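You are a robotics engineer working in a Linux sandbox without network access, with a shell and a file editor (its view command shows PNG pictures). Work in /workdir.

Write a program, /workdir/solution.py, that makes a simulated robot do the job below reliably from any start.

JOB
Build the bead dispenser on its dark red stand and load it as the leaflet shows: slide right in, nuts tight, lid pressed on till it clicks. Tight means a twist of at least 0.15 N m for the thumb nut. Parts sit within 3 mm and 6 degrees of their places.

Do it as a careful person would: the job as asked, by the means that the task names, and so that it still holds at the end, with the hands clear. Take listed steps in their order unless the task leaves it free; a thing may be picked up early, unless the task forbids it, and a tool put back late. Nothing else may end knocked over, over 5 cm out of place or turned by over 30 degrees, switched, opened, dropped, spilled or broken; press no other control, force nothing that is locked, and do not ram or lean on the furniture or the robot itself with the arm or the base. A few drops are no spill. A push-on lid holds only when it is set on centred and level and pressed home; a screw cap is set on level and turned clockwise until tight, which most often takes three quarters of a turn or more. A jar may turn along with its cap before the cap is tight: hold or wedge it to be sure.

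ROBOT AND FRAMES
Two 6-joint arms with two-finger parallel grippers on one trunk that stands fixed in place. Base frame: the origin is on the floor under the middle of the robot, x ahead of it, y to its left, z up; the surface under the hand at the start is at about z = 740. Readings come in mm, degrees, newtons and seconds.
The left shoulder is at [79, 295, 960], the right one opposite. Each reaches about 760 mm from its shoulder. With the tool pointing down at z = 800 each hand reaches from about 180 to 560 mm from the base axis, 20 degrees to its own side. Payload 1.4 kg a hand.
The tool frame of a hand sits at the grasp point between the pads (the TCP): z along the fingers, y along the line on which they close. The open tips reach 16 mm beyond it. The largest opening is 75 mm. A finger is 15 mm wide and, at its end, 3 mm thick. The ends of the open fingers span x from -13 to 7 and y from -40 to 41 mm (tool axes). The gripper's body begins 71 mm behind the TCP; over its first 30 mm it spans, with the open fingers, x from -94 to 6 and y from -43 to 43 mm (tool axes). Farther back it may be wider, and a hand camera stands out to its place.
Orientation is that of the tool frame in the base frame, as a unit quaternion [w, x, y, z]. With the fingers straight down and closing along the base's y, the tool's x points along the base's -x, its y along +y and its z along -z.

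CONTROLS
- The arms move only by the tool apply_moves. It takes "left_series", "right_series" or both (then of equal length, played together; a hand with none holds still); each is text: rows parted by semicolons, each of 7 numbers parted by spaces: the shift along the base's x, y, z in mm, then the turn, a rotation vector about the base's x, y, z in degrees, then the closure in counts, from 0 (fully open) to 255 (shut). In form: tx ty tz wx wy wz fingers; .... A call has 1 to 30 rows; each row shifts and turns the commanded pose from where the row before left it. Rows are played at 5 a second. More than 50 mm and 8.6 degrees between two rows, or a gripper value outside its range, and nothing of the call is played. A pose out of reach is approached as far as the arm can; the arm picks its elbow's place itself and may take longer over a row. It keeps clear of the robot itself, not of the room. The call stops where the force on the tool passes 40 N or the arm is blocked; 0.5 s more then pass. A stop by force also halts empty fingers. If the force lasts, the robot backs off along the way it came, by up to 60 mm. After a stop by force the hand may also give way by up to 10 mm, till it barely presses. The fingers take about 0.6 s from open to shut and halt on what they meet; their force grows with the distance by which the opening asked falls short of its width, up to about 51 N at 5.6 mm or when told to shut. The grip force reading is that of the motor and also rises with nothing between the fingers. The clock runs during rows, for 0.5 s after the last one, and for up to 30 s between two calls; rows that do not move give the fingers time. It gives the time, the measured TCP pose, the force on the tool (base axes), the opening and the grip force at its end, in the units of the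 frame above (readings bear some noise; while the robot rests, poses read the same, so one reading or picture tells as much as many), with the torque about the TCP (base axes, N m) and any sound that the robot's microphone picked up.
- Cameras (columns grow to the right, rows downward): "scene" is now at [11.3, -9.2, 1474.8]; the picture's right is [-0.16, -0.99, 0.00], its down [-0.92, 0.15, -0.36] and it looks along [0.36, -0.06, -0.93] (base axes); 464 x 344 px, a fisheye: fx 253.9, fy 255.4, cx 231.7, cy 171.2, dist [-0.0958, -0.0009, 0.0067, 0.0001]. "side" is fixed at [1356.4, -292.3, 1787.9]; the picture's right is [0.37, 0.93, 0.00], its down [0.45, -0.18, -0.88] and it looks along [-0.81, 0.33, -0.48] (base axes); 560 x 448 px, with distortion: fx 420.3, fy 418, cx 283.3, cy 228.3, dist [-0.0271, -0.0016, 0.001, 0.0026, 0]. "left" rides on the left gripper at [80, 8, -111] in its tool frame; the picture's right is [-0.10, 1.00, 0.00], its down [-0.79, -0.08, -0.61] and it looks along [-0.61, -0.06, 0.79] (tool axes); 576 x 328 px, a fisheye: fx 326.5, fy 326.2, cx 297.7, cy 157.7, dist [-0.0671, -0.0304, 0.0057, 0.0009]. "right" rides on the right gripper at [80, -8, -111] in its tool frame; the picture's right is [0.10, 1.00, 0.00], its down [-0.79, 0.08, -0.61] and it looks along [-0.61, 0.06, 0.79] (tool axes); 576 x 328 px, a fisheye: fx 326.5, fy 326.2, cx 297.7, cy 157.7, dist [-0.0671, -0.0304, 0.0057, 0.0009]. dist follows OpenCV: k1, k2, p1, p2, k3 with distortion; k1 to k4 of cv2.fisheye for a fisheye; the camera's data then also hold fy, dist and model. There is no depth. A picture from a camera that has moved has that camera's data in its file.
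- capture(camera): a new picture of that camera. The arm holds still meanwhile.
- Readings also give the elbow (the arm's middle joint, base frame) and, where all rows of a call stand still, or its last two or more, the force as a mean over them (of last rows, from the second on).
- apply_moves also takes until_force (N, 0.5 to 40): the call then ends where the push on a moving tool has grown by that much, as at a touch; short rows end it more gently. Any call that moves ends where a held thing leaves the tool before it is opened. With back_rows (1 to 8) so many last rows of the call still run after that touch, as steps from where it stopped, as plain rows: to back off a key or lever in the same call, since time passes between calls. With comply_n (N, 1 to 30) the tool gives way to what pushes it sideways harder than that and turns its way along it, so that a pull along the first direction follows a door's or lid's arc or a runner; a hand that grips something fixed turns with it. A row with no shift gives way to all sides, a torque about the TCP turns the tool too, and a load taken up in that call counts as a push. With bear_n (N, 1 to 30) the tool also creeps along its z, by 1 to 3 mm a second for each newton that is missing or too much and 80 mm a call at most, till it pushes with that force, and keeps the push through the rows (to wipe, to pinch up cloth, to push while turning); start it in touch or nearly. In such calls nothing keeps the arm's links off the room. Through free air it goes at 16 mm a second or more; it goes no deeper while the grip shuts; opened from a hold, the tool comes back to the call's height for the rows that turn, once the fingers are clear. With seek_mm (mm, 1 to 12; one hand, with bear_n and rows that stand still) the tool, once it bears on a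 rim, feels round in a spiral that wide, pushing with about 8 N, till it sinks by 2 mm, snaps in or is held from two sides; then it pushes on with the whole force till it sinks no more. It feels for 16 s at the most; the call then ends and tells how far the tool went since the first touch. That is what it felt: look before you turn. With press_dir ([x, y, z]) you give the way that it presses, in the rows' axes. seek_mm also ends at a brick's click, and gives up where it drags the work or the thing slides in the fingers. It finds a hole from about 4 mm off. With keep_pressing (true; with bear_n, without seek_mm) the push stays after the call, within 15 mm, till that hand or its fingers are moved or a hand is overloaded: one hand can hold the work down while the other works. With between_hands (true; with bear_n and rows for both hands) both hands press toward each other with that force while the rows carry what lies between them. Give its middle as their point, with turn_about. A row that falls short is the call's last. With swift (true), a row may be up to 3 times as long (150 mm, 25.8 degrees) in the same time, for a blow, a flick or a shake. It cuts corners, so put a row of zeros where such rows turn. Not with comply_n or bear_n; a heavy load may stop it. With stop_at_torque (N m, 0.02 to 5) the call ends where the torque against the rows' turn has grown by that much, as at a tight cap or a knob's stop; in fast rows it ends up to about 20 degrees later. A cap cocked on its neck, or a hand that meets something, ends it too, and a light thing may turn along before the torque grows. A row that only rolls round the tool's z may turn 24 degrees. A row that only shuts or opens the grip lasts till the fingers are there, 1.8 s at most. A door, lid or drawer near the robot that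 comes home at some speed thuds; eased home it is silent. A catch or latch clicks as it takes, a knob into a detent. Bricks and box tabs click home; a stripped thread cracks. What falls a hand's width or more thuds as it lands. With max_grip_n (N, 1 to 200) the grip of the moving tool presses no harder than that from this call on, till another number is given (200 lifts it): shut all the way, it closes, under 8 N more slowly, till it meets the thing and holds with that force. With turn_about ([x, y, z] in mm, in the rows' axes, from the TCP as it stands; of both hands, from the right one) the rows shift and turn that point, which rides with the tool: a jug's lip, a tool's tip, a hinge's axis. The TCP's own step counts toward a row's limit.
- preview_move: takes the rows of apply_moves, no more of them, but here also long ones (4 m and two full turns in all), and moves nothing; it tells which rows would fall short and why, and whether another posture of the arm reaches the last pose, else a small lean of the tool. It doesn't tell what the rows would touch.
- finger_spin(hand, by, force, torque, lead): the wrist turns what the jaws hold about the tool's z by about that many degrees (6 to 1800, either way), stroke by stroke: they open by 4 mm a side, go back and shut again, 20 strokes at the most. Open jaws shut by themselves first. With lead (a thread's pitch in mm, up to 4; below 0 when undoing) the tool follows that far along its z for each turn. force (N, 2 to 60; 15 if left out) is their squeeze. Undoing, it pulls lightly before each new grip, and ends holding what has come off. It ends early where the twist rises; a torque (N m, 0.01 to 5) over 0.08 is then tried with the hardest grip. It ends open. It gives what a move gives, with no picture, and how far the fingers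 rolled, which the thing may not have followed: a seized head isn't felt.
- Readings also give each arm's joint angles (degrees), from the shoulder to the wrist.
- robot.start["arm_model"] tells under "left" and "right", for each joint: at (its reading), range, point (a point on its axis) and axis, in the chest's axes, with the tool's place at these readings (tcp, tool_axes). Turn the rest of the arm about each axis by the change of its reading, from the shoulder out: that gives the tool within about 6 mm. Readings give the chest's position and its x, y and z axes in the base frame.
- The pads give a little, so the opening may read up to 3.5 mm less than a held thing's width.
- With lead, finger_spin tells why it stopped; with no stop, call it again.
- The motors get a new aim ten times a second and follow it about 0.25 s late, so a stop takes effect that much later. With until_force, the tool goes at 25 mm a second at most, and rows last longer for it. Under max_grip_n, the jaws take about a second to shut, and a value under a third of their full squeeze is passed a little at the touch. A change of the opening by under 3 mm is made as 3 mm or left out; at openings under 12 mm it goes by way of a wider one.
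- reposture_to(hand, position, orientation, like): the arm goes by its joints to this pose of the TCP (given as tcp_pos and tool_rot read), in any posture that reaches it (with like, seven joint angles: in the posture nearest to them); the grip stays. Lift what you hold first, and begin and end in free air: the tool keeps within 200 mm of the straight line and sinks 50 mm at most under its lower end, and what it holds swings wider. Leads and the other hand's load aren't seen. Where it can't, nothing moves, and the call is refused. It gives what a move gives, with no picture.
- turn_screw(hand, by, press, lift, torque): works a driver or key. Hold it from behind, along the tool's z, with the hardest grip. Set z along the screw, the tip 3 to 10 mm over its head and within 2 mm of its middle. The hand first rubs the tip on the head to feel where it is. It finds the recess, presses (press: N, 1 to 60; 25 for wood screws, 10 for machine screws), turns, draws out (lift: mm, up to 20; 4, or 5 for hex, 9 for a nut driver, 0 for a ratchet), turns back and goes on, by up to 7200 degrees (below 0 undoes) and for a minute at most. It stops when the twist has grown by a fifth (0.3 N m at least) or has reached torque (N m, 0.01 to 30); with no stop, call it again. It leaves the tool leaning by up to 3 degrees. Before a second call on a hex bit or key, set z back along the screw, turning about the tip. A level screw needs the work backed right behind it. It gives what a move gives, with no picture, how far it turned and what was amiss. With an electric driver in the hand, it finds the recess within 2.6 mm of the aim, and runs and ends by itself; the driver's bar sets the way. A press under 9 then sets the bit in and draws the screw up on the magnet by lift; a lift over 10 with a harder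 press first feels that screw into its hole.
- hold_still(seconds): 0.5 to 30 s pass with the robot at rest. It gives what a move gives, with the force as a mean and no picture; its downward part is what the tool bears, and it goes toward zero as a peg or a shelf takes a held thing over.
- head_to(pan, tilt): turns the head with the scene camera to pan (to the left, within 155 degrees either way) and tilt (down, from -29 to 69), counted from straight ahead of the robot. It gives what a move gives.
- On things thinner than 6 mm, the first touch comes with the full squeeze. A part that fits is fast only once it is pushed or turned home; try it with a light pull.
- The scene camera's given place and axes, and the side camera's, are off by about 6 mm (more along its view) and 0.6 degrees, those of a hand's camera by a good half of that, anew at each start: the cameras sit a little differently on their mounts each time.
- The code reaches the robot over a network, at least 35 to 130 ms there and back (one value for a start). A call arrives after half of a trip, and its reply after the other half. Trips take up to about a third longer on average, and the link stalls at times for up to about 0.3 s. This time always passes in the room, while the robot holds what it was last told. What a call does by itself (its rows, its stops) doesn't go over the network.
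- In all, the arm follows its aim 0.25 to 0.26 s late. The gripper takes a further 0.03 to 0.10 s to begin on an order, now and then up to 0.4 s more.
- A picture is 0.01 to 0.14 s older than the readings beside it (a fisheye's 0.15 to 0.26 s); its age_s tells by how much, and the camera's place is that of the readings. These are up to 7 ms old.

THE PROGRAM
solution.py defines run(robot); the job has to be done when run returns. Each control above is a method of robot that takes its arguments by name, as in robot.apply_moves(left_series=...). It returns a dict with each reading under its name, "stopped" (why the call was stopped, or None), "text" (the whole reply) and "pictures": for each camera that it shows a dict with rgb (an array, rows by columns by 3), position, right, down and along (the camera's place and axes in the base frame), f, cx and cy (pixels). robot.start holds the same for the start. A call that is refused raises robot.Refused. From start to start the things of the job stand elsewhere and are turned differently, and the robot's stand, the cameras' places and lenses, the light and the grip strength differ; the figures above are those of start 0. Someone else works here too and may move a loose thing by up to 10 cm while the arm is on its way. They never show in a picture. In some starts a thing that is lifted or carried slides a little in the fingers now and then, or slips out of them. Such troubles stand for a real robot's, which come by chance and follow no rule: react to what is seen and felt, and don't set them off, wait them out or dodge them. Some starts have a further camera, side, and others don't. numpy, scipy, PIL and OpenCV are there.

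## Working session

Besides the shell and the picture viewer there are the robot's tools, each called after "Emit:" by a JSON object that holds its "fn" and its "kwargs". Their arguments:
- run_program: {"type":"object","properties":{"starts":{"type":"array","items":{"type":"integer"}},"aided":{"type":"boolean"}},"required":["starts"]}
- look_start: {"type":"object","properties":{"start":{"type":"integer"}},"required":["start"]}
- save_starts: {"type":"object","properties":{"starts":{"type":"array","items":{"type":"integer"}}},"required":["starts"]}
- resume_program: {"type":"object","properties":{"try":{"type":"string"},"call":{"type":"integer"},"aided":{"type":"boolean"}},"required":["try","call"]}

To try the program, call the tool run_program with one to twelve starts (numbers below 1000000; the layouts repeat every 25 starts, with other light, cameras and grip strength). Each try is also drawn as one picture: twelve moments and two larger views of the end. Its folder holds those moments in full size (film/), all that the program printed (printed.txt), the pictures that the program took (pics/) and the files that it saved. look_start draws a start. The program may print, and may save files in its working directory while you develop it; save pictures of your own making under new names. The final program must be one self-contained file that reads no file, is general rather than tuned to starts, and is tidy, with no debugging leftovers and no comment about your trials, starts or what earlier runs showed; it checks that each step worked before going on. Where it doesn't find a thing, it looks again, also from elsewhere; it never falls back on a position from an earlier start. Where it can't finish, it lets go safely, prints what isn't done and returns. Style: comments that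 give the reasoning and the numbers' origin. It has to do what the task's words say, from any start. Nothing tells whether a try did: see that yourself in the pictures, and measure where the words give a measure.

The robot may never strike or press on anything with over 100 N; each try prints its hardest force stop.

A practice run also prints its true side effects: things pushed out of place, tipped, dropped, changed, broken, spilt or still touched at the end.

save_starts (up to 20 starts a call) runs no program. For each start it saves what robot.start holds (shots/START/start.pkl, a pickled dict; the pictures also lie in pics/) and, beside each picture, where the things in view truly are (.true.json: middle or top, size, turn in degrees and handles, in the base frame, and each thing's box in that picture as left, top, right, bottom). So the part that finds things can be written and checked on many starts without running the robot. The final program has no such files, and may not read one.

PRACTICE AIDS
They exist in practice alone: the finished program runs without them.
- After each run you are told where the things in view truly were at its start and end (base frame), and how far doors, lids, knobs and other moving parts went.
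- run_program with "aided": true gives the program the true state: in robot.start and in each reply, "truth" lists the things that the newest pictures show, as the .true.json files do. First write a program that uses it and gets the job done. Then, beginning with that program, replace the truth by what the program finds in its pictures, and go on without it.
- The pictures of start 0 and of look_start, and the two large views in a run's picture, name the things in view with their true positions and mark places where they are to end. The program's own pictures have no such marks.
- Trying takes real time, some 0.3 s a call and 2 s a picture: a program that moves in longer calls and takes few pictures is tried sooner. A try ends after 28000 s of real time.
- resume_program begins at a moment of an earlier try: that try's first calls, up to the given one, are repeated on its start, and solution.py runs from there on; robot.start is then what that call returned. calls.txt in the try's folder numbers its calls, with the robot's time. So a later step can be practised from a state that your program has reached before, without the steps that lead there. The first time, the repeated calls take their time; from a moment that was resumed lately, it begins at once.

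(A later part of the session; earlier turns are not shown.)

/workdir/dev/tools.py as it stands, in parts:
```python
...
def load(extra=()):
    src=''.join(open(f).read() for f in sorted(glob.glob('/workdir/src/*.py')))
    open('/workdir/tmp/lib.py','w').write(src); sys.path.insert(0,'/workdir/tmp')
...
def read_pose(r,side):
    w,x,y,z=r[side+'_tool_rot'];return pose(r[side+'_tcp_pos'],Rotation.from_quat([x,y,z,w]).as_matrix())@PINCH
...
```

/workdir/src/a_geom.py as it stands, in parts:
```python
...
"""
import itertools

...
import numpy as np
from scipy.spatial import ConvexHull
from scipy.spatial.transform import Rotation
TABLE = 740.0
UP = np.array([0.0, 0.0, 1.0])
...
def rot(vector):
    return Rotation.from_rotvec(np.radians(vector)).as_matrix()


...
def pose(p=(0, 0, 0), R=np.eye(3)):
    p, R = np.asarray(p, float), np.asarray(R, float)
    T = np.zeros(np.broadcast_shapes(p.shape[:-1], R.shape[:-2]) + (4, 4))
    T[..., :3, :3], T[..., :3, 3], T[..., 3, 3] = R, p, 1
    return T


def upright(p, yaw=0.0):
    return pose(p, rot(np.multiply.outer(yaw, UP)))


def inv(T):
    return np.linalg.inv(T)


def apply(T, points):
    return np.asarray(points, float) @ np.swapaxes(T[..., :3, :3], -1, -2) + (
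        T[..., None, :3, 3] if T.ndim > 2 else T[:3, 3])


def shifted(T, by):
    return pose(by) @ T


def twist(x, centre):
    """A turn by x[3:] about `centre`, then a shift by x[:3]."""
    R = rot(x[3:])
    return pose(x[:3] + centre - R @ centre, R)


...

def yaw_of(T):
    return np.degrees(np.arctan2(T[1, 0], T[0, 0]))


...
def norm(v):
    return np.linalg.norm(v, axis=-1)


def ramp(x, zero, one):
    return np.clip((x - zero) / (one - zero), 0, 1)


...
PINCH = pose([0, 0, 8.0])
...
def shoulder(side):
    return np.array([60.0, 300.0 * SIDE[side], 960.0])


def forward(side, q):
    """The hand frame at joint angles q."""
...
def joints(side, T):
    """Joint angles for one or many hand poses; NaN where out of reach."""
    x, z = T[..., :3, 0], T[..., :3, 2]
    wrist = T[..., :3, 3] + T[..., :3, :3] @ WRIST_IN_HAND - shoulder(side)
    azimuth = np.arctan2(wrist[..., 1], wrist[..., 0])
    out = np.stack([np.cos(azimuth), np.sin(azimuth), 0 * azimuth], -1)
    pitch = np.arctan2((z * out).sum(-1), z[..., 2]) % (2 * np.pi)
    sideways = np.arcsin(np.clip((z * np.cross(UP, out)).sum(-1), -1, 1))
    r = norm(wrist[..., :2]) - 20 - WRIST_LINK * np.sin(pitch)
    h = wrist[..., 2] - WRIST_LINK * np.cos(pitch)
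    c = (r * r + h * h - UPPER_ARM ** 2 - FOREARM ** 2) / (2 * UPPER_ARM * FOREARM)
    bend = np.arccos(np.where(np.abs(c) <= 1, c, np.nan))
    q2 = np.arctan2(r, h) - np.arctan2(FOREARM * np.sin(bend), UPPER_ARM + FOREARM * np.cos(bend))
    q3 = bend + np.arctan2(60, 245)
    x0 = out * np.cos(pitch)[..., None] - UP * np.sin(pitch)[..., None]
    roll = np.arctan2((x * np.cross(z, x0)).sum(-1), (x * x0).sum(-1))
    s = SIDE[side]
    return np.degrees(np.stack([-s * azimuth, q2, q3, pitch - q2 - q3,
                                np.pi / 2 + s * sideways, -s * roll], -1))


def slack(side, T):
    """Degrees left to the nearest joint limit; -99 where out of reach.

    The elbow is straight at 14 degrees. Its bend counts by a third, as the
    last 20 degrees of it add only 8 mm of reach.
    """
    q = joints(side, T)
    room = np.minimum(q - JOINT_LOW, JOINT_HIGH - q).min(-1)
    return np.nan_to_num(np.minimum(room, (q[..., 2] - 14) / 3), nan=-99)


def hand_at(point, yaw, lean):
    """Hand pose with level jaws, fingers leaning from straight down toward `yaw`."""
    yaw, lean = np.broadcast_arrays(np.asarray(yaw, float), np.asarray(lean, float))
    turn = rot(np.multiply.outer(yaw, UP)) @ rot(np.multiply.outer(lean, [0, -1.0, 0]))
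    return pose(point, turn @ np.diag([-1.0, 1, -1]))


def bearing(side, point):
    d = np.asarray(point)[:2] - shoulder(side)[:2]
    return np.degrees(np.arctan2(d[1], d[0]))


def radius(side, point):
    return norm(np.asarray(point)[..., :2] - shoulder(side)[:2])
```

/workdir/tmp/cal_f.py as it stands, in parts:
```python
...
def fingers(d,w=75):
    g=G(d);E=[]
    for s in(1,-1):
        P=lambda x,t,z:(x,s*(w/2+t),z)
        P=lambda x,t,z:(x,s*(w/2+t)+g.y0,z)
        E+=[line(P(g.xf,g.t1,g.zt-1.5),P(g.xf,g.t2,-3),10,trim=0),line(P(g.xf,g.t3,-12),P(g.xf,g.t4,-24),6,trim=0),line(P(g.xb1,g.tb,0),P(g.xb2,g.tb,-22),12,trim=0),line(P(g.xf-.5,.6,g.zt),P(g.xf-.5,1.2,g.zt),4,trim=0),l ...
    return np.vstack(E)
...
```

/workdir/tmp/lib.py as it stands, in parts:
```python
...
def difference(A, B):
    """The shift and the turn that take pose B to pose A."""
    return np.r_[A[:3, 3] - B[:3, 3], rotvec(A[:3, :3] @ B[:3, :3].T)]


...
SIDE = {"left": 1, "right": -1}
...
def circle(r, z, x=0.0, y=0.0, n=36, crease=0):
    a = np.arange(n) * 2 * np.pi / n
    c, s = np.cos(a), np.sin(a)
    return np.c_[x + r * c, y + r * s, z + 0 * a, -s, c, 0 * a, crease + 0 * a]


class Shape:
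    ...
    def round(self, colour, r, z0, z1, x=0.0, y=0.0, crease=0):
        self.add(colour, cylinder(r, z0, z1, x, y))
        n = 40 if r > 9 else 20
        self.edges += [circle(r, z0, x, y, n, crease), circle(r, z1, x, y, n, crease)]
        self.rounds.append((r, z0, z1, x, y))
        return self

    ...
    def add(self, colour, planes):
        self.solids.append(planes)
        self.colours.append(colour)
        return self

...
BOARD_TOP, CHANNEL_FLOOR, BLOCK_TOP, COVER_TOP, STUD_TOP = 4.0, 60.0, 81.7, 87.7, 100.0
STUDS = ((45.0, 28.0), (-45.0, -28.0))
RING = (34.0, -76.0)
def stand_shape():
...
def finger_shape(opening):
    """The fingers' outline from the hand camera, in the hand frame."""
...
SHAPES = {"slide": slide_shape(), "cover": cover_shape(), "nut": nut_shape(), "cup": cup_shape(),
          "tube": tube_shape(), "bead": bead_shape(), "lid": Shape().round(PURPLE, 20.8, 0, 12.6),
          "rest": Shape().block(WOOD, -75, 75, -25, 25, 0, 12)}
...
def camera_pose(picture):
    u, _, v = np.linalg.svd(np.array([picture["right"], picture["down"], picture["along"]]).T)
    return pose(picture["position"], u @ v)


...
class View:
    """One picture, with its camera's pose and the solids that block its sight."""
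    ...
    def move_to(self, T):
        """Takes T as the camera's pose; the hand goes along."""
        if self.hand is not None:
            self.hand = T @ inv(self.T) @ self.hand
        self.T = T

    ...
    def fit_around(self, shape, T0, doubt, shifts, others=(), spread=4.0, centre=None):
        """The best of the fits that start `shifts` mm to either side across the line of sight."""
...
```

```bash
cd /workdir; cat > tmp/t.py <<'E'
import sys; sys.path.insert(0,'/workdir/dev')
from tools import *
for st in (1,2,3):
  L=pickle.load(open(f'runs/006_start{st}/log.pkl','rb'))
  for s in SIDE:
    D=[(L[i][1],L[i][2][s],read_pose(L[i-1][2],s),L[i-1][2]) for i in range(len(L)) if L[i][0]=='note']
    S=[d for d in D if d[0]=='stair']
    if s=='left' and st==1:
        for d in S[:22]: print((d[1][:3,3]-S[0][1][:3,3]),difference(d[1],d[2]),np.delete(d[3][s+'_joint angles'],2),d[3]['chest position'])
    for tag in ('stair','far','near'):
        lag=np.array([difference(d[1],d[2]) for d in D if d[0]==tag]); print(st,s,tag,lag.mean(0),lag.std(0))
    print('hold',np.array([difference(b[2],a[2])[:3] for a,b in zip(D,D[1:]) if b[0]=='hold']).round(1).tolist())
E
python3 tmp/t.py
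```

```text
[0. 0. 0.] [0.49 1.27 0.21 0.1  0.07 0.31] [-24.9  37.4  69.1  38.8  90.1   0.2] [-0.2, 0.1, 959.9]
[-1.41 -0.73 -1.76] [-0.68  0.32 -0.93 -0.01  0.29  0.38] [-24.8  37.7  68.7  39.2  90.3   0.3] [-0.2, 0.1, 959.9]
[-2.83 -1.46 -3.5 ] [ 0.7   0.56  1.58 -0.02  0.06  0.1 ] [-24.7  37.7  69.4  39.2  91.    0.9] [-0.2, 0.1, 959.9]
[-4.26 -2.18 -5.22] [-0.69 -0.2  -0.63 -0.24  0.26  0.14] [-24.6  37.9  68.8  39.8  91.2   1.1] [-0.2, 0.1, 959.9]
[-5.69 -2.91 -6.93] [-0.45  0.57  0.31 -0.29  0.12  0.32] [-24.5  37.9  69.3  39.8  91.5   1.2] [-0.2, 0.1, 959.9]
[-7.14 -3.64 -8.62] [ 0.08 -0.35 -1.04 -0.    0.1   0.11] [-24.6  38.   68.9  40.7  91.5   1.6] [-0.2, 0.1, 959.9]
[-5.69 -2.91 -6.93] [ 0.58 -0.32 -1.17 -0.   -0.04 -0.09] [-24.6  38.   68.6  40.7  91.6   1.5] [-0.2, 0.1, 959.9]
[-4.26 -2.18 -5.22] [ 0.89 -0.1  -0.28  0.05 -0.24 -0.43] [-24.7  38.   68.5  40.5  91.5   1.5] [-0.2, 0.1, 959.9]
[-2.83 -1.46 -3.5 ] [ 1.28  0.64  1.42  0.15 -0.46 -0.51] [-24.7  38.   68.6  40.1  91.3   1.3] [-0.2, 0.1, 959.9]
[-1.41 -0.73 -1.76] [ 0.71 -0.04  0.81 -0.15 -0.3  -0.32] [-24.7  38.   68.5  39.7  91.1   0.7] [-0.2, 0.1, 959.9]
[0. 0. 0.] [ 0.89  0.5   1.65 -0.04 -0.53 -0.4 ] [-24.8  38.   68.3  39.6  90.8   0.6] [-0.2, 0.1, 959.9]
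[1.4  0.73 1.77] [ 1.49  0.26  1.98  0.22 -0.24 -0.51] [-25.   37.8  68.6  39.   90.2   0.4] [-0.2, 0.1, 959.9]
[2.79 1.46 3.57] [ 2.58  0.9   3.57  0.12 -0.77 -0.43] [-25.   37.8  68.5  39.   90.2   0.1] [-0.2, 0.1, 959.9]
[4.17 2.19 5.38] [ 0.95 -0.19  2.7  -0.02 -0.31 -0.54] [-25.1  37.6  68.6  38.1  89.9  -0.2] [-0.2, 0.1, 959.9]
[5.54 2.92 7.2 ] [ 0.23 -0.55  0.07 -0.02 -0.08 -0.51] [-25.2  37.6  67.9  38.2  89.5  -0.5] [-0.2, 0.1, 959.9]
[6.9  3.65 9.04] [ 0.85 -0.    2.1   0.11 -0.27 -0.61] [-25.3  37.6  68.1  37.8  89.2  -0.7] [-0.2, 0.1, 959.9]
[ 8.25  4.38 10.9 ] [ 0.83  0.47  2.42  0.2  -0.29 -0.31] [-25.4  37.6  68.   37.6  88.7  -1.2] [-0.2, 0.1, 959.9]
[ 9.59  5.11 12.78] [ 1.26  0.79  2.68  0.15 -0.66 -0.47] [-25.3  37.5  67.7  37.6  88.7  -1.5] [-0.2, 0.1, 959.9]
[10.92  5.84 14.67] [ 1.38  0.93  2.41  0.15 -0.33 -0.43] [-25.5  37.2  68.1  36.9  88.2  -1.7] [-0.2, 0.1, 959.9]
[12.23  6.57 16.58] [ 0.43  0.75  2.16 -0.03 -0.21 -0.5 ] [-25.4  37.   68.2  36.2  88.1  -1.9] [-0.2, 0.1, 959.9]
[10.92  5.84 14.67] [-0.79  0.03  0.66 -0.08  0.25 -0.12] [-25.5  37.1  68.2  36.3  88.1  -1.9] [-0.2, 0.1, 959.9]
[ 9.59  5.11 12.78] [-0.34  1.32  1.42 -0.06 -0.    0.12] [-25.3  37.1  68.5  36.6  88.3  -1.7] [-0.2, 0.1, 959.9]
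1 left stair [ 0.34  0.13  0.53 -0.06 -0.01 -0.08] [0.83 0.61 1.46 0.16 0.32 0.32]
1 left far [ 0.44  0.56 -0.11 -0.01 -0.1  -0.11] [1.1  0.78 1.28 0.23 0.3  0.31]
1 left near [ 0.48  0.54  0.    0.02 -0.11 -0.13] [1.04 0.75 1.6  0.25 0.31 0.29]
hold [[0.1, 0.1, 0.3], [0.0, 0.0, 0.0], [-0.1, 0.0, -0.1], [0.0, 0.0, 0.0], [-0.1, 0.0, -0.1], [0.1, 0.0, 0.0], [-0.1, 0.0, 0.0], [-0.1, 0.1, 0.0]]
1 right stair [-0.16 -0.47 -0.23  0.    0.03 -0.01] [0.71 0.51 1.36 0.16 0.28 0.35]
1 right far [-0.11 -0.82 -0.16 -0.05 -0.12  0.02] [1.25 0.81 1.52 0.2  0.3  0.3 ]
1 right near [-0.16 -1.    0.16 -0.06 -0.14 -0.02] [1.01 1.08 1.36 0.26 0.26 0.23]
hold [[-0.1, -0.1, 0.0], [0.0, -0.1, 0.0], [-0.1, 0.0, -0.0], [0.2, 0.0, 0.4], [-0.1, 0.0, -0.1], [0.0, 0.0, 0.0], [0.0, 0.0, 0.1], [-0.2, -0.2, 0.2]]
2 left stair [ 0.23 -0.24  0.44  0.04  0.03  0.02] [0.73 0.38 1.07 0.16 0.25 0.38]
2 left far [ 0.44  0.43  0.53  0.14 -0.11 -0.04] [1.01 0.78 1.27 0.2  0.31 0.4 ]
2 left near [ 0.42  0.23  0.76  0.11 -0.1  -0.1 ] [1.11 0.92 1.26 0.22 0.35 0.31]
hold [[-0.1, 0.0, 0.0], [0.1, 0.2, 0.1], [0.0, 0.0, 0.2], [0.0, 0.0, 0.0], [0.0, 0.0, -0.1], [0.0, 0.0, 0.1], [0.0, 0.0, 0.1], [-0.1, -0.1, -0.1]]
2 right stair [ 0.08 -0.23  0.11  0.04 -0.03 -0.11] [0.83 0.42 1.18 0.16 0.28 0.34]
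2 right far [-0.02 -0.33 -0.21  0.   -0.1  -0.06] [0.98 0.79 1.23 0.21 0.28 0.34]
2 right near [ 0.17 -0.51  0.37 -0.02 -0.26 -0.1 ] [0.98 0.98 1.32 0.27 0.32 0.28]
hold [[-0.1, 0.0, 0.0], [0.1, 0.0, 0.0], [0.1, -0.1, 0.2], [-0.9, 1.0, -2.0], [0.0, 0.0, -0.1], [0.0, -0.0, -0.0], [0.1, 0.0, 0.1], [-0.1, -0.1, 0.0]]
3 left stair [ 0.26  0.48  0.06  0.11 -0.02 -0.02] [0.83 0.51 1.51 0.16 0.29 0.35]
3 left far [ 0.51  0.85  0.01  0.12 -0.11 -0.05] [1.1  1.02 1.37 0.23 0.32 0.33]
3 left near [ 0.56  0.57  0.23  0.14 -0.11 -0.1 ] [0.97 1.08 1.35 0.21 0.33 0.27]
hold [[0.0, 0.1, 0.0], [0.0, 0.1, 0.1], [-0.1, -0.1, -0.1], [0.0, 0.1, 0.1], [0.0, 0.0, -0.1], [0.1, 0.0, 0.0], [-0.1, -0.0, -0.1], [-0.1, -0.0, -0.2]]
3 right stair [-0.22 -0.17  0.21  0.14  0.01 -0.04] [1.06 0.44 1.27 0.13 0.3  0.36]
3 right far [-0.62 -0.83 -0.01  0.03 -0.13  0.02] [1.1  1.07 1.15 0.22 0.3  0.33]
3 right near [-0.42 -0.63  0.22  0.04 -0.25 -0.03] [0.98 0.95 1.52 0.22 0.24 0.25]
hold [[0.2, -0.0, 0.3], [0.0, -0.1, -0.1], [0.0, 0.0, -0.2], [0.0, -0.1, 0.0], [0.0, 0.0, -0.1], [0.1, 0.0, -0.1], [-0.1, 0.0, 0.0], [-0.1, -0.1, -0.1]]
```

```bash
cd /workdir; python3 - <<'E'
import re
s=open('src/a_geom.py').read()
s=s.replace('''"""Joint angles for one or many hand poses; NaN where out of reach."""''','''"""Joint angles for one or many hand poses; out of reach the elbow is straight."""''')
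s=s.replace('bend = np.arccos(np.where(np.abs(c) <= 1, c, np.nan))','bend = np.arccos(np.clip(c, -1, 1))')
s=s.replace('"""Degrees left to the nearest joint limit; -99 where out of reach.','"""Degrees left to the nearest joint limit; below zero where out of reach.')
s=s.replace('return np.nan_to_num(np.minimum(room, (q[..., 2] - 14) / 3), nan=-99)','return np.minimum(room, (q[..., 2] - 14) / 3)')
s=s.replace('''def yaw_of(T):''','''def nudged(T, x):
    return twist(np.asarray(x, float), T[:3, 3]) @ T


def yaw_of(T):''')
open('src/a_geom.py','w').write(s)
E
cat > src/d_arm.py <<'E'


# ---------------------------------------------------------------------- arms

class Stuck(Exception):
    """A step can't be finished."""


def between(side, A, B, step, straight=True):
    """Hand poses from A (left out) to B, on a straight line or by the joints.

    They lie at most `step` mm and a fifth as many degrees (8 at most) apart.
    """
    d, qa, qb = difference(B, A), joints(side, A), joints(side, B)
    n = 1
    while True:
        shares = np.arange(1, n + 1) / n
        poses = [nudged(A, d * t) if straight else forward(side, qa + (qb - qa) * t) for t in shares]
        steps = np.array([difference(b, a) for a, b in zip([A] + poses, poses)])
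        excess = max(norm(steps[:, :3]).max() / step, norm(steps[:, 3:]).max() / min(8, step / 4))
        if excess <= 1:
            return poses
        n = max(n + 1, int(n * excess))


class Arm:
    """One arm: what it was told, what it reads and where the hand truly is."""

    def __init__(self, robot, side):
        self.robot, self.side = robot, side
        self.take(robot.start)
        self.aim, self.closure = self.read, 0
        self.bias = np.zeros(6)      # added to commands, against friction and sag
        self.offsets = np.zeros(6)   # true joint angles less their readings
        self.local = np.eye(4)       # what the last sight of the stand adds to those
        self.nominal = inv(self.read) @ camera_pose(robot.start["pictures"][side])
        self.mount = self.nominal    # the camera's true pose in the hand frame
        self.held, self.grasp = None, None   # the part in hand, and its pose there

    def take(self, reply):
        w, x, y, z = reply[self.side + "_tool_rot"]
        R = Rotation.from_quat([x, y, z, w]).as_matrix()
        self.read = pose(reply[self.side + "_tcp_pos"], R) @ PINCH
        self.opening = reply[self.side + "_opening"]
        self.reply = reply

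    def model(self, read):
        return forward(self.side, joints(self.side, read) + self.offsets)

    @property
    def hand(self):
        return self.local @ self.model(self.read)

    def command_for(self, T):
        return nudged(forward(self.side, joints(self.side, inv(self.local) @ T) - self.offsets), self.bias)

    def play(self, aims, **options):
        """Plays one row per commanded pose. Returns why it was stopped, or None."""
        for first in range(0, len(aims), 30):
            rows = []
            for aim in aims[first:first + 30]:
                step = difference(aim @ inv(PINCH), self.aim @ inv(PINCH))
                rows.append(" ".join(f"{v:.3f}" for v in step) + f" {self.closure}")
                self.aim = aim
            self.take(self.robot.apply_moves(**{self.side + "_series": "; ".join(rows)}, **options))
            if self.reply["stopped"]:
                # After a stop the command is where the hand has got to.
                self.aim = self.read
                return self.reply["stopped"]
        return None

    def go(self, *poses, step=12.0, **options):
        """Moves the true hand through poses on straight lines."""
        aims = [self.aim]
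        for T in poses:
            aims += between(self.side, aims[-1], self.command_for(T), step)
        return self.play(aims[1:], **options)

    def settle(self, T, within=0.6, lever=0.0, tries=7):
        """Corrects until the readings put the hand at T, or gives up. `lever` is
        how far from the hand, in mm, a turn about the vertical still matters.

        Friction scatters each stop by about 0.5 mm (1 mm in height), so only a
        part of each error is fed back.
        """
        for _ in range(tries):
            error = difference(T, self.hand)
            if norm(error[:2]) + lever * abs(np.radians(error[5])) < within and abs(error[2]) < 2 * within:
                return True
            self.bias = np.clip(self.bias + 0.7 * error, -8, 8)
            self.go(T)
        return False

    def jaws(self, opening, **options):
        """Sets the opening. The fingers take up to a second, delay included."""
        self.closure = int(round(np.clip(255 * (1 - opening / 75), 0, 255)))
        return self.play([self.aim] * 2, **options)

    def picture(self):
        """A view as the arm's model places it, and the reading that goes with it."""
        # A picture is up to 0.26 s old, so the hand rests a little longer first.
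        time.sleep(0.25)
        picture = self.robot.capture(camera=self.side)["pictures"][self.side]
        self.read = camera_pose(picture) @ inv(self.nominal)
        self.local = np.eye(4)
        return View(picture, self.hand @ self.mount, self.hand, self.opening)
E
sed -i 's/^import itertools$/import itertools\nimport time/' src/a_geom.py
cat > src/e_plan.py <<'E'


# ------------------------------------------------------------------ planning
# Obstacles are upright prisms with rounded corners that stand on the table:
# rows of x, y, yaw, half length, half width, corner radius and top. The hand
# is a set of balls: rows of x, y, z and radius in the hand frame.

def prism(T, x=0.0, y=0.0, half=(0.0, 0.0), corner=0.0, top=0.0):
    p = apply(T, [x, y, top])
    return [p[0], p[1], yaw_of(T), *half, corner, p[2]]


def hand_balls(side, opening):
    # Fingers: x and z from the TCP, and half the thickness there.
    finger = np.array([(5, 12.5, 2), (0, 14, 2), (4, 0, 3), (-10, 0, 3), (3, -11, 4), (-19, -11, 4),
                       (1, -22, 6), (-14, -22, 6), (-28, -22, 6), (-3, -42, 10), (-26, -42, 10),
                       (-50, -44, 10), (-3, -62, 10), (-68, -54, 10), (-85, -60, 10)], float)
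    balls = [(x, s * (opening / 2 + r), z, r) for x, z, r in finger for s in (1, -1)]
    balls += [(x, y, z, 10) for x in (-84, -57, -30, -4) for y in (-36, 0, 36) for z in (-80, -115)]
    # The camera, its stalk and the wrist get a few mm more than their size.
    balls += [(83, 8 * SIDE[side], -115, 22), (55, 0, -125, 18), (25, 0, -130, 18), (-44, 0, -166, 55)]
    return np.array(balls) - [0, 0, PINCH[2, 3], 0]


def gaps(points, prisms):
    """Distance of each point to the nearest prism or the table."""
    nearest = points[..., 2] - TABLE
    for x, y, yaw, a, b, corner, top in prisms:
        c, s = np.cos(np.radians(yaw)), np.sin(np.radians(yaw))
        dx, dy = points[..., 0] - x, points[..., 1] - y
        u, v = np.abs(c * dx + s * dy) - a, np.abs(c * dy - s * dx) - b
        beside = np.hypot(np.maximum(u, 0), np.maximum(v, 0)) + np.minimum(np.maximum(u, v), 0) - corner
        above = points[..., 2] - top
        nearest = np.minimum(nearest, np.where((beside > 0) & (above > 0), np.hypot(beside, above),
                                               np.maximum(beside, above)))
    return nearest


def clearance(hands, balls, prisms):
    """The least gap, for each hand pose, between its balls and the obstacles."""
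    return (gaps(apply(hands, balls[:, :3]), prisms) - balls[:, 3]).min(-1)


def tip_depth(lean):
    """How far the fingertips reach below the pinch point."""
    c, s = np.cos(np.radians(lean)), np.sin(np.radians(lean))
    return np.maximum(8 * c, 6 * c + 7 * s)


def within_reach(side, T, z):
    """T raised to the height z, and drawn in as far as the reach there demands."""
    inward = -upright([0, 0, 0], bearing(side, T[:3, 3]))[:3, 0]
    options = pose(T[:3, 3] + UP * max(0, z - T[2, 3]) + np.outer(np.arange(0, 250, 10), inward), T[:3, :3])
    return options[np.argmax(slack(side, options) > 3)]


def route(side, start, goal, balls, prisms):
    """The lowest way that keeps clear, as closely spaced poses; else the clearest."""
    best, ends = None, np.array([start, goal])
    at_ends = np.minimum(clearance(ends, balls, prisms), 25) - 3
    for z in TABLE + np.array([0, 70, 110, 150, 190, 230, 280]):
        a, b = within_reach(side, start, z), within_reach(side, goal, z)
        for rise in (0, 25):
            corners = [start, shifted(start, rise * UP), a, b, shifted(goal, rise * UP), goal]
            if rise and min(a[2, 3] - start[2, 3], b[2, 3] - goal[2, 3]) < rise:
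                corners = [start, a, b, goal] if z == TABLE else corners[:1] + [
                    c for c, end, top in ((corners[1], start, a),) if top[2, 3] > end[2, 3] + rise] + [a, b] + [
                    c for c, end, top in ((corners[4], goal, b),) if top[2, 3] > end[2, 3] + rise] + corners[5:]
            path = []
            for A, B in zip(corners, corners[1:]):
                if np.abs(difference(A, B)).max() > 0.01:
                    path += between(side, A, B, 12, straight=A is not a)
            path = np.array(path or [goal])
            # 25 mm allow for lag and cut corners; near the ends less has to do.
            away = norm(path[:, None, :3, 3] - ends[:, :3, 3])
            need = np.minimum((at_ends + 0.25 * away).min(1), 25)
            spare = np.minimum(clearance(path, balls, prisms) - need, 10 * slack(side, path)).min()
            if spare >= 0:
                return path
            if best is None or spare > best[0]:
                best = spare, path
    return best[1]
E
```

```text
(no output)
```

```bash
cd /workdir; python3 - <<'E'
s=open('src/e_plan.py').read()
s=s[:s.index('def within_reach')]+'''def way_up(side, T, z):
    """Poses from T up to the height z, drawn in only as far as the reach demands."""
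    inward = -upright([0, 0, 0], bearing(side, T[:3, 3]))[:3, 0]
    poses, pull = [T], 0.0
    for rise in np.arange(10, z - T[2, 3] + 10, 10):
        pulls = pull + np.arange(0, 12, 2)
        options = pose(T[:3, 3] + rise * UP + np.outer(pulls, inward), T[:3, :3])
        k = np.argmax(np.minimum(slack(side, options), 3))
        poses.append(options[k])
        pull = pulls[k]
    return poses


def route(side, start, goal, balls, prisms):
    """The lowest way that keeps clear, as closely spaced poses; else the clearest."""
    best, ends = None, np.array([start, goal])
    at_ends = np.minimum(clearance(ends, balls, prisms), 25) - 3
    for z in TABLE + np.array([0, 70, 110, 150, 190, 230, 280]):
        up, down = way_up(side, start, z), way_up(side, goal, z)
        path = np.array(up + between(side, up[-1], down[-1], 12, straight=False) + down[-2::-1])
        # 25 mm allow for lag and cut corners; near the ends less has to do.
        away = norm(path[:, None, :3, 3] - ends[:, :3, 3])
        need = np.minimum((at_ends + 0.25 * away).min(1), 25)
        spare = np.minimum(clearance(path, balls, prisms) - need, 10 * slack(side, path)).min()
        if spare >= 0:
            return path
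        if best is None or spare > best[0]:
            best = spare, path
    return best[1]


# Every part is gripped on something round, so the hand may come from any side.
# Per kind: where that lies along the part's x, its width, and the height on the
# part that the fingertips have to stay above.
GRIPS = {"slide": (56.5, 15.8, 21.4), "cover": (0, 35.0, 6.0), "nut": (0, 22.0, 1.0),
         "cup": (0, 44.0, 4.5), "tube": (0, 40.0, 61.0), "bead": (0, 20.0, 1.5), "lid": (0, 41.6, 0.5)}
YAWS, LEANS = np.arange(0, 360, 5), np.arange(0, 51, 5)
HOVER = 40.0


def grip_pose(kind, T, yaw, lean):
    """The hand that grips a part at T; `yaw` counts from the part's own."""
    x, _, floor = GRIPS[kind]
    height = floor + 1.5 + tip_depth(lean)
    return hand_at(apply(T, [x, 0, 0]) + np.multiply.outer(height, UP), yaw_of(T) + yaw, lean)


def grip_costs(side, kind, T, prisms, spare=6.0):
    """A cost for each of YAWS by LEANS; infinite where the hand can't get there.

    The jaws are open by `spare` mm a side. Little lean, room at the joints and
    room around the hand all count in a grip's favour.
    """
    yaw, lean = (a.ravel() for a in np.meshgrid(YAWS, LEANS, indexing="ij"))
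    hands = grip_pose(kind, T, yaw, lean)
    room = np.minimum(slack(side, hands), slack(side, shifted(hands, HOVER * UP)))
    ok = room > 3.5
    near = [p for p in prisms if norm(p[:2] - T[:2, 3]) < 330]
    balls = hand_balls(side, GRIPS[kind][1] + 2 * spare)
    # The table is allowed for by the grip's height, so the fingertips don't count here.
    points = apply(hands[ok], balls[:, :3])
    gap = np.minimum(gaps(points, near, table=False) - balls[:, 3], np.where(balls[:, 2] < -30,
                     points[..., 2] - TABLE - balls[:, 3], 99)).min(-1)
    cost = np.full(len(yaw), np.inf)
    cost[ok] = np.where(gap > 0.5, lean[ok] / 10 + 3 * ramp(room[ok], 12, 3.5) + 4 * ramp(gap, 8, 0), np.inf)
    return cost.reshape(len(YAWS), len(LEANS))
'''
s=s.replace('''def gaps(points, prisms):
    """Distance of each point to the nearest prism or the table."""
    nearest = points[..., 2] - TABLE''','''def gaps(points, prisms, table=True):
    """Distance of each point to the nearest prism or the table."""
    nearest = points[..., 2] - TABLE if table else np.full(points.shape[:-1], 999.0)''')
open('src/e_plan.py','w').write(s)
s=open('src/d_arm.py').read()
s=s.replace('min(8, step / 4))','min(8, step / 4.5))').replace("They lie at most `step` mm and a fifth as many degrees (8 at most) apart.","They lie at most `step` mm apart, and turn by a degree per 4.5 mm of that.")
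open('src/d_arm.py','w').write(s)
E
cat > src/f_cell.py <<'E'


# ------------------------------------------------------------- the workplace

class Part:
    def __init__(self, kind, T):
        self.kind, self.shape, self.T, self.done = kind, SHAPES[kind], T, False

    def prisms(self):
        T = self.T
        if self.kind == "slide":
            return [prism(T, half=(67.4, 16.9), top=21.4), prism(T, 56.5, corner=8, top=37)]
        if self.kind == "cover":
            return [prism(T, half=(58, 40), top=6), prism(T, corner=17.5, top=20.7)]
        if self.kind == "rest":
            return [prism(T, half=(75, 25), top=13)]
        r, top = {"nut": (11, 14), "cup": (22, 18.6), "tube": (20, 82), "bead": (10, 20), "lid": (21, 13)}[self.kind]
        return [prism(T, corner=r, top=top)]

    def balls(self):
        """Balls, in the part's frame, that cover its underside."""
        if self.kind == "slide":
            return np.array([(x, y, 5, 5) for x in np.linspace(-64, 64, 7) for y in (-13, 13)])
        if self.kind == "cover":
            return np.array([(x, y, 3, 3) for x in np.linspace(-56, 56, 5) for y in (-38, 0, 38)])
        r = GRIPS[self.kind][1] / 2 - 4
        return np.c_[circle(r, 4, n=6)[:, :3], np.full(6, 4)]


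class Cell:
    """The two arms, the stand and the parts, as far as they are known."""

    def __init__(self, robot):
        self.robot = robot
        self.arms = {side: Arm(robot, side) for side in SIDE}
        self.stand, self.stand_shape = None, stand_shape()
        self.stand_guess, self.sightings = None, []
        self.parts, self.clutter = [], []
        self.calibrated = set()

    def on_stand(self, x, y, z, yaw=0.0):
        return self.stand @ upright([x, y, z], yaw)

    def obstacles(self, *but):
        S = self.stand
        found = [prism(S, half=(59.8, 39.8), top=BLOCK_TOP), prism(S, y=-29, half=(75, 78.8), top=BOARD_TOP),
                 prism(S, 34, -41.5, (13.5, 11.5), top=30), prism(S, *RING, corner=25, top=8)]
        found += [prism(S, x, y, corner=3, top=STUD_TOP) for x, y in STUDS]
        # The leaflets stand in a row behind the stand.
        found.append(prism(S, 150, 210, (300, 30), top=275))
        held = [arm.held for arm in self.arms.values()]
        for part in self.parts:
            if part not in but and part not in held:
                found += part.prisms()
        return found + self.clutter

    def others(self, *but):
        """Shapes and poses of all that may hide something from a camera."""
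        return [(p.shape, p.T) for p in self.parts if p not in but and not p.done]

    # ------------------------------------------------------------ moving about

    def travel(self, arm, goal):
        """Takes the hand to a pose in free air, with the other arm out of the way."""
        for other in self.arms.values():
            if other is not arm:
                self.park(other)
        self.follow(arm, goal)

    def follow(self, arm, goal):
        start, balls = arm.hand, hand_balls(arm.side, arm.opening)
        if arm.held:
            own = arm.held.balls()
            balls = np.vstack([balls, np.c_[apply(arm.grasp, own[:, :3]), own[:, 3]]])
        path = route(arm.side, start, goal, balls, self.obstacles() if self.stand is not None else [])
        arm.local, arm.bias = np.eye(4), np.zeros(6)
        # Three of the path's steps to a row, but a gentle start and end.
        n = len(path)
        chosen = sorted({1, 2, *range(4, n - 3, 3), n - 3, n - 2, n - 1} & set(range(n)))
        return arm.go(*path[chosen], step=40)

    def park(self, arm):
        s = SIDE[arm.side]
        place = shoulder(arm.side) + [130, 225 * s, 40]
        if norm(arm.hand[:3, 3] - place) > 30:
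            self.follow(arm, hand_at(place, 60 * s, 0))

    # --------------------------------------------------------------- calibration

    def measure_mount(self, arm, views):
        """Places the camera in the hand by the outline of the fingers."""
        doubt, information, total = [4, 4, 4, 0.3, 0.3, 0.3], np.zeros((6, 6)), np.zeros(6)
        for view in views:
            view.T, view.hand = arm.nominal, None
            fit = view.fit_around(finger_shape(view.opening), np.eye(4), doubt, (-4, 0, 4), spread=8)
            if fit.score > 0.5:
                weight = np.linalg.inv(fit.cov)
                information += weight
                total += weight @ difference(fit.T, np.eye(4))
        if not information.any():
            return False
        arm.mount = inv(nudged(np.eye(4), np.linalg.solve(information, total))) @ arm.nominal
        return True

    def adjust(self):
        """Fits the joints' offsets and the stand's place to all sightings of the stand."""
        arms = list(self.arms.values())

        def unpack(x):
            return (nudged(self.stand_guess, [x[0], x[1], 0, 0, 0, x[2]]),
                    {arm.side: x[3 + 6 * k:9 + 6 * k] for k, arm in enumerate(arms)})

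        def errors(x):
            stand, offsets = unpack(x)
            # The head camera is good to about 8 mm; of the joints the last one is off most.
            found = [x / np.r_[8, 8, 2, [1, 1, 1, 1.5, 1.5, 4] * 2]]
            for side, q, seen, weight in self.sightings:
                e = weight @ difference(forward(side, q + offsets[side]) @ seen, stand)
                found.append(e / (1 + e @ e / 16) ** 0.25)
            return np.concatenate(found)

        x = np.r_[difference(self.stand, self.stand_guess)[[0, 1, 5]], arms[0].offsets, arms[1].offsets]
        stand, offsets = unpack(least_squares(errors, x, max_nfev=6).x)
        self.stand = stand
        for arm in arms:
            arm.offsets = offsets[arm.side]

    def look(self, arm, learn=False):
        """A view from the hand, set right by the stand where that is in sight."""
        view = arm.picture()
        known = arm.side in self.calibrated
        if arm.held:
            arm.held.T = view.hand @ arm.grasp
        doubt = [2, 2, 2, 0.7, 0.7, 0.7] if known else [8, 8, 8, 3, 3, 4]
        shifts = (0,) if known else (-14, 0, 14)
        fit = view.fit_around(self.stand_shape, self.stand, doubt, shifts, self.others(), 8 if known else 11,
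                              view.T[:3, 3])
        view.anchor = fit
        if fit.count >= 40 and fit.score > 0.5:
            if learn:
                fit = view.fit(self.stand_shape, fit.T, [9, 9, 9, 4, 4, 4], self.others(), 2)
                # What the joints' offsets leave unexplained is about 1 mm and 0.25 degrees.
                weight = np.linalg.cholesky(np.linalg.inv(fit.cov + np.diag([1, 1, 1, 0.06, 0.06, 0.06]))).T
                seen = inv(view.hand) @ fit.T
                self.sightings.append((arm.side, joints(arm.side, arm.read), seen, weight))
                self.adjust()
                self.calibrated.add(arm.side)
                hand = self.stand @ inv(seen)
            else:
                hand = self.stand @ inv(fit.T) @ view.hand
            arm.local = hand @ inv(arm.model(arm.read))
            view.move_to(hand @ arm.mount)
        if arm.held:
            arm.held.T = view.hand @ arm.grasp
        return view

    def viewpoint(self, arm, target, distance, elevation, turn=0.0):
        """A hand pose within reach whose camera looks at `target`, or None.

        The camera looks down by `elevation`, and `turn` degrees to the left of
        the way from the shoulder. The fingers hide the middle of the picture's
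        far half, so the target is put 10 degrees to the near side of its axis.
        """
        yaw = bearing(arm.side, target) + turn
        T = hand_at([0, 0, 0], yaw, 90 - elevation - 37.7 + 10)
        sight = upright([0, 0, 0], yaw)[:3, :3] @ rot([0, elevation, 0]) @ [distance, 0, 0]
        T = shifted(T, target - sight - (T @ arm.mount)[:3, 3])
        free = clearance(T[None], hand_balls(arm.side, 75), self.obstacles())[0] > 30
        return T if free and slack(arm.side, T) > 4 else None
E
sed -i 's/^from scipy.spatial import ConvexHull/from scipy.optimize import least_squares\nfrom scipy.spatial import ConvexHull/' src/a_geom.py
cat > tmp/t.py <<'E'
import sys; sys.path.insert(0,'/workdir/dev')
from tools import *
S=pickle.load(open('tmp/stands.pkl','rb'))
class R: pass
for s in (1,2,8,9,17):
    r=R(); r.start=pickle.load(open(f'/workdir/shots/{s}/start.pkl','rb')); c=Cell(r); c.stand=S[s]
    for a in c.arms.values():
        print(s,a.side,int(radius(a.side,S[s][:3,3])),[(d,e,[t for t in range(-90,91,15) if c.viewpoint(a,S[s][:3,3]+40*UP,d,e,t) is not None]) for d,e in ((300,60),(300,45),(380,35))])
        v=[View(r.start['pictures'][a.side],a.mount,a.hand,a.opening)]; t=time.time()
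        print(c.measure_mount(a,v),difference(a.mount,a.nominal),round(time.time()-t,2))
E
python3 tmp/t.py
```

```text
1 left 501 [(300, 60, [-30, -15, 0]), (300, 45, [-75, -60, -45, -30, -15, 0, 15, 30, 45, 60]), (380, 35, [-60, -45, -30, -15, 0, 15, 30, 45, 60])]
True [ 0.63 -3.37  4.11 -0.22 -0.01  0.21] 0.07
1 right 719 [(300, 60, []), (300, 45, []), (380, 35, [-15, 0, 15])]
True [-1.62  0.57  0.78  0.03 -0.01 -0.03] 0.07
2 left 623 [(300, 60, []), (300, 45, [-15, 0]), (380, 35, [-45, -30, -15, 0, 15, 30, 45])]
True [ 1.41 -4.07 -6.01  0.07 -0.1  -0.06] 0.06
2 right 616 [(300, 60, []), (300, 45, [-15, 0, 15]), (380, 35, [-45, -30, -15, 0, 15, 30, 45])]
True [-2.52 -0.05  0.36 -0.05 -0.03  0.05] 0.06
8 left 380 [(300, 60, [-90, -75, -60, -45, -30, -15, 0, 15, 30, 45, 60, 75, 90]), (300, 45, [-90, -75, -60, -45, -30, -15, 0, 15, 30, 45, 60, 75, 90]), (380, 35, [-75, -60, -45, -30, -15, 0, 15, 30, 45, 60, 75])]
True [-2.61  0.81  2.43 -0.22 -0.01  0.2 ] 0.06
8 right 830 [(300, 60, []), (300, 45, []), (380, 35, [])]
True [ 1.36  0.97 -4.02 -0.13 -0.04  0.11] 0.06
9 left 784 [(300, 60, []), (300, 45, []), (380, 35, [])]
True [ 3.42 -1.97 -4.69 -0.04 -0.04 -0.07] 0.06
9 right 502 [(300, 60, []), (300, 45, [-60, -45, -30, -15, 0, 15, 30, 45, 60, 75]), (380, 35, [-60, -45, -30, -15, 0, 15, 30, 45, 60])]
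True [-0.69  1.08  5.88  0.01 -0.01  0.03] 0.06
17 left 762 [(300, 60, []), (300, 45, []), (380, 35, [])]
True [-7.36 -5.35  3.48 -0.19  0.03  0.19] 0.06
17 right 367 [(300, 60, [-90, -75, -60, -45, -30, -15, 0, 15, 30, 45, 60, 75, 90]), (300, 45, [-90, -75, -60, -45, -30, -15, 0, 15, 30, 45, 60, 75, 90]), (380, 35, [-75, -60, -45, -30, -15, 0, 15, 30, 45, 60, 75])]
True [-2.14 -5.15  1.12  0.01  0.09  0.02] 0.06
```

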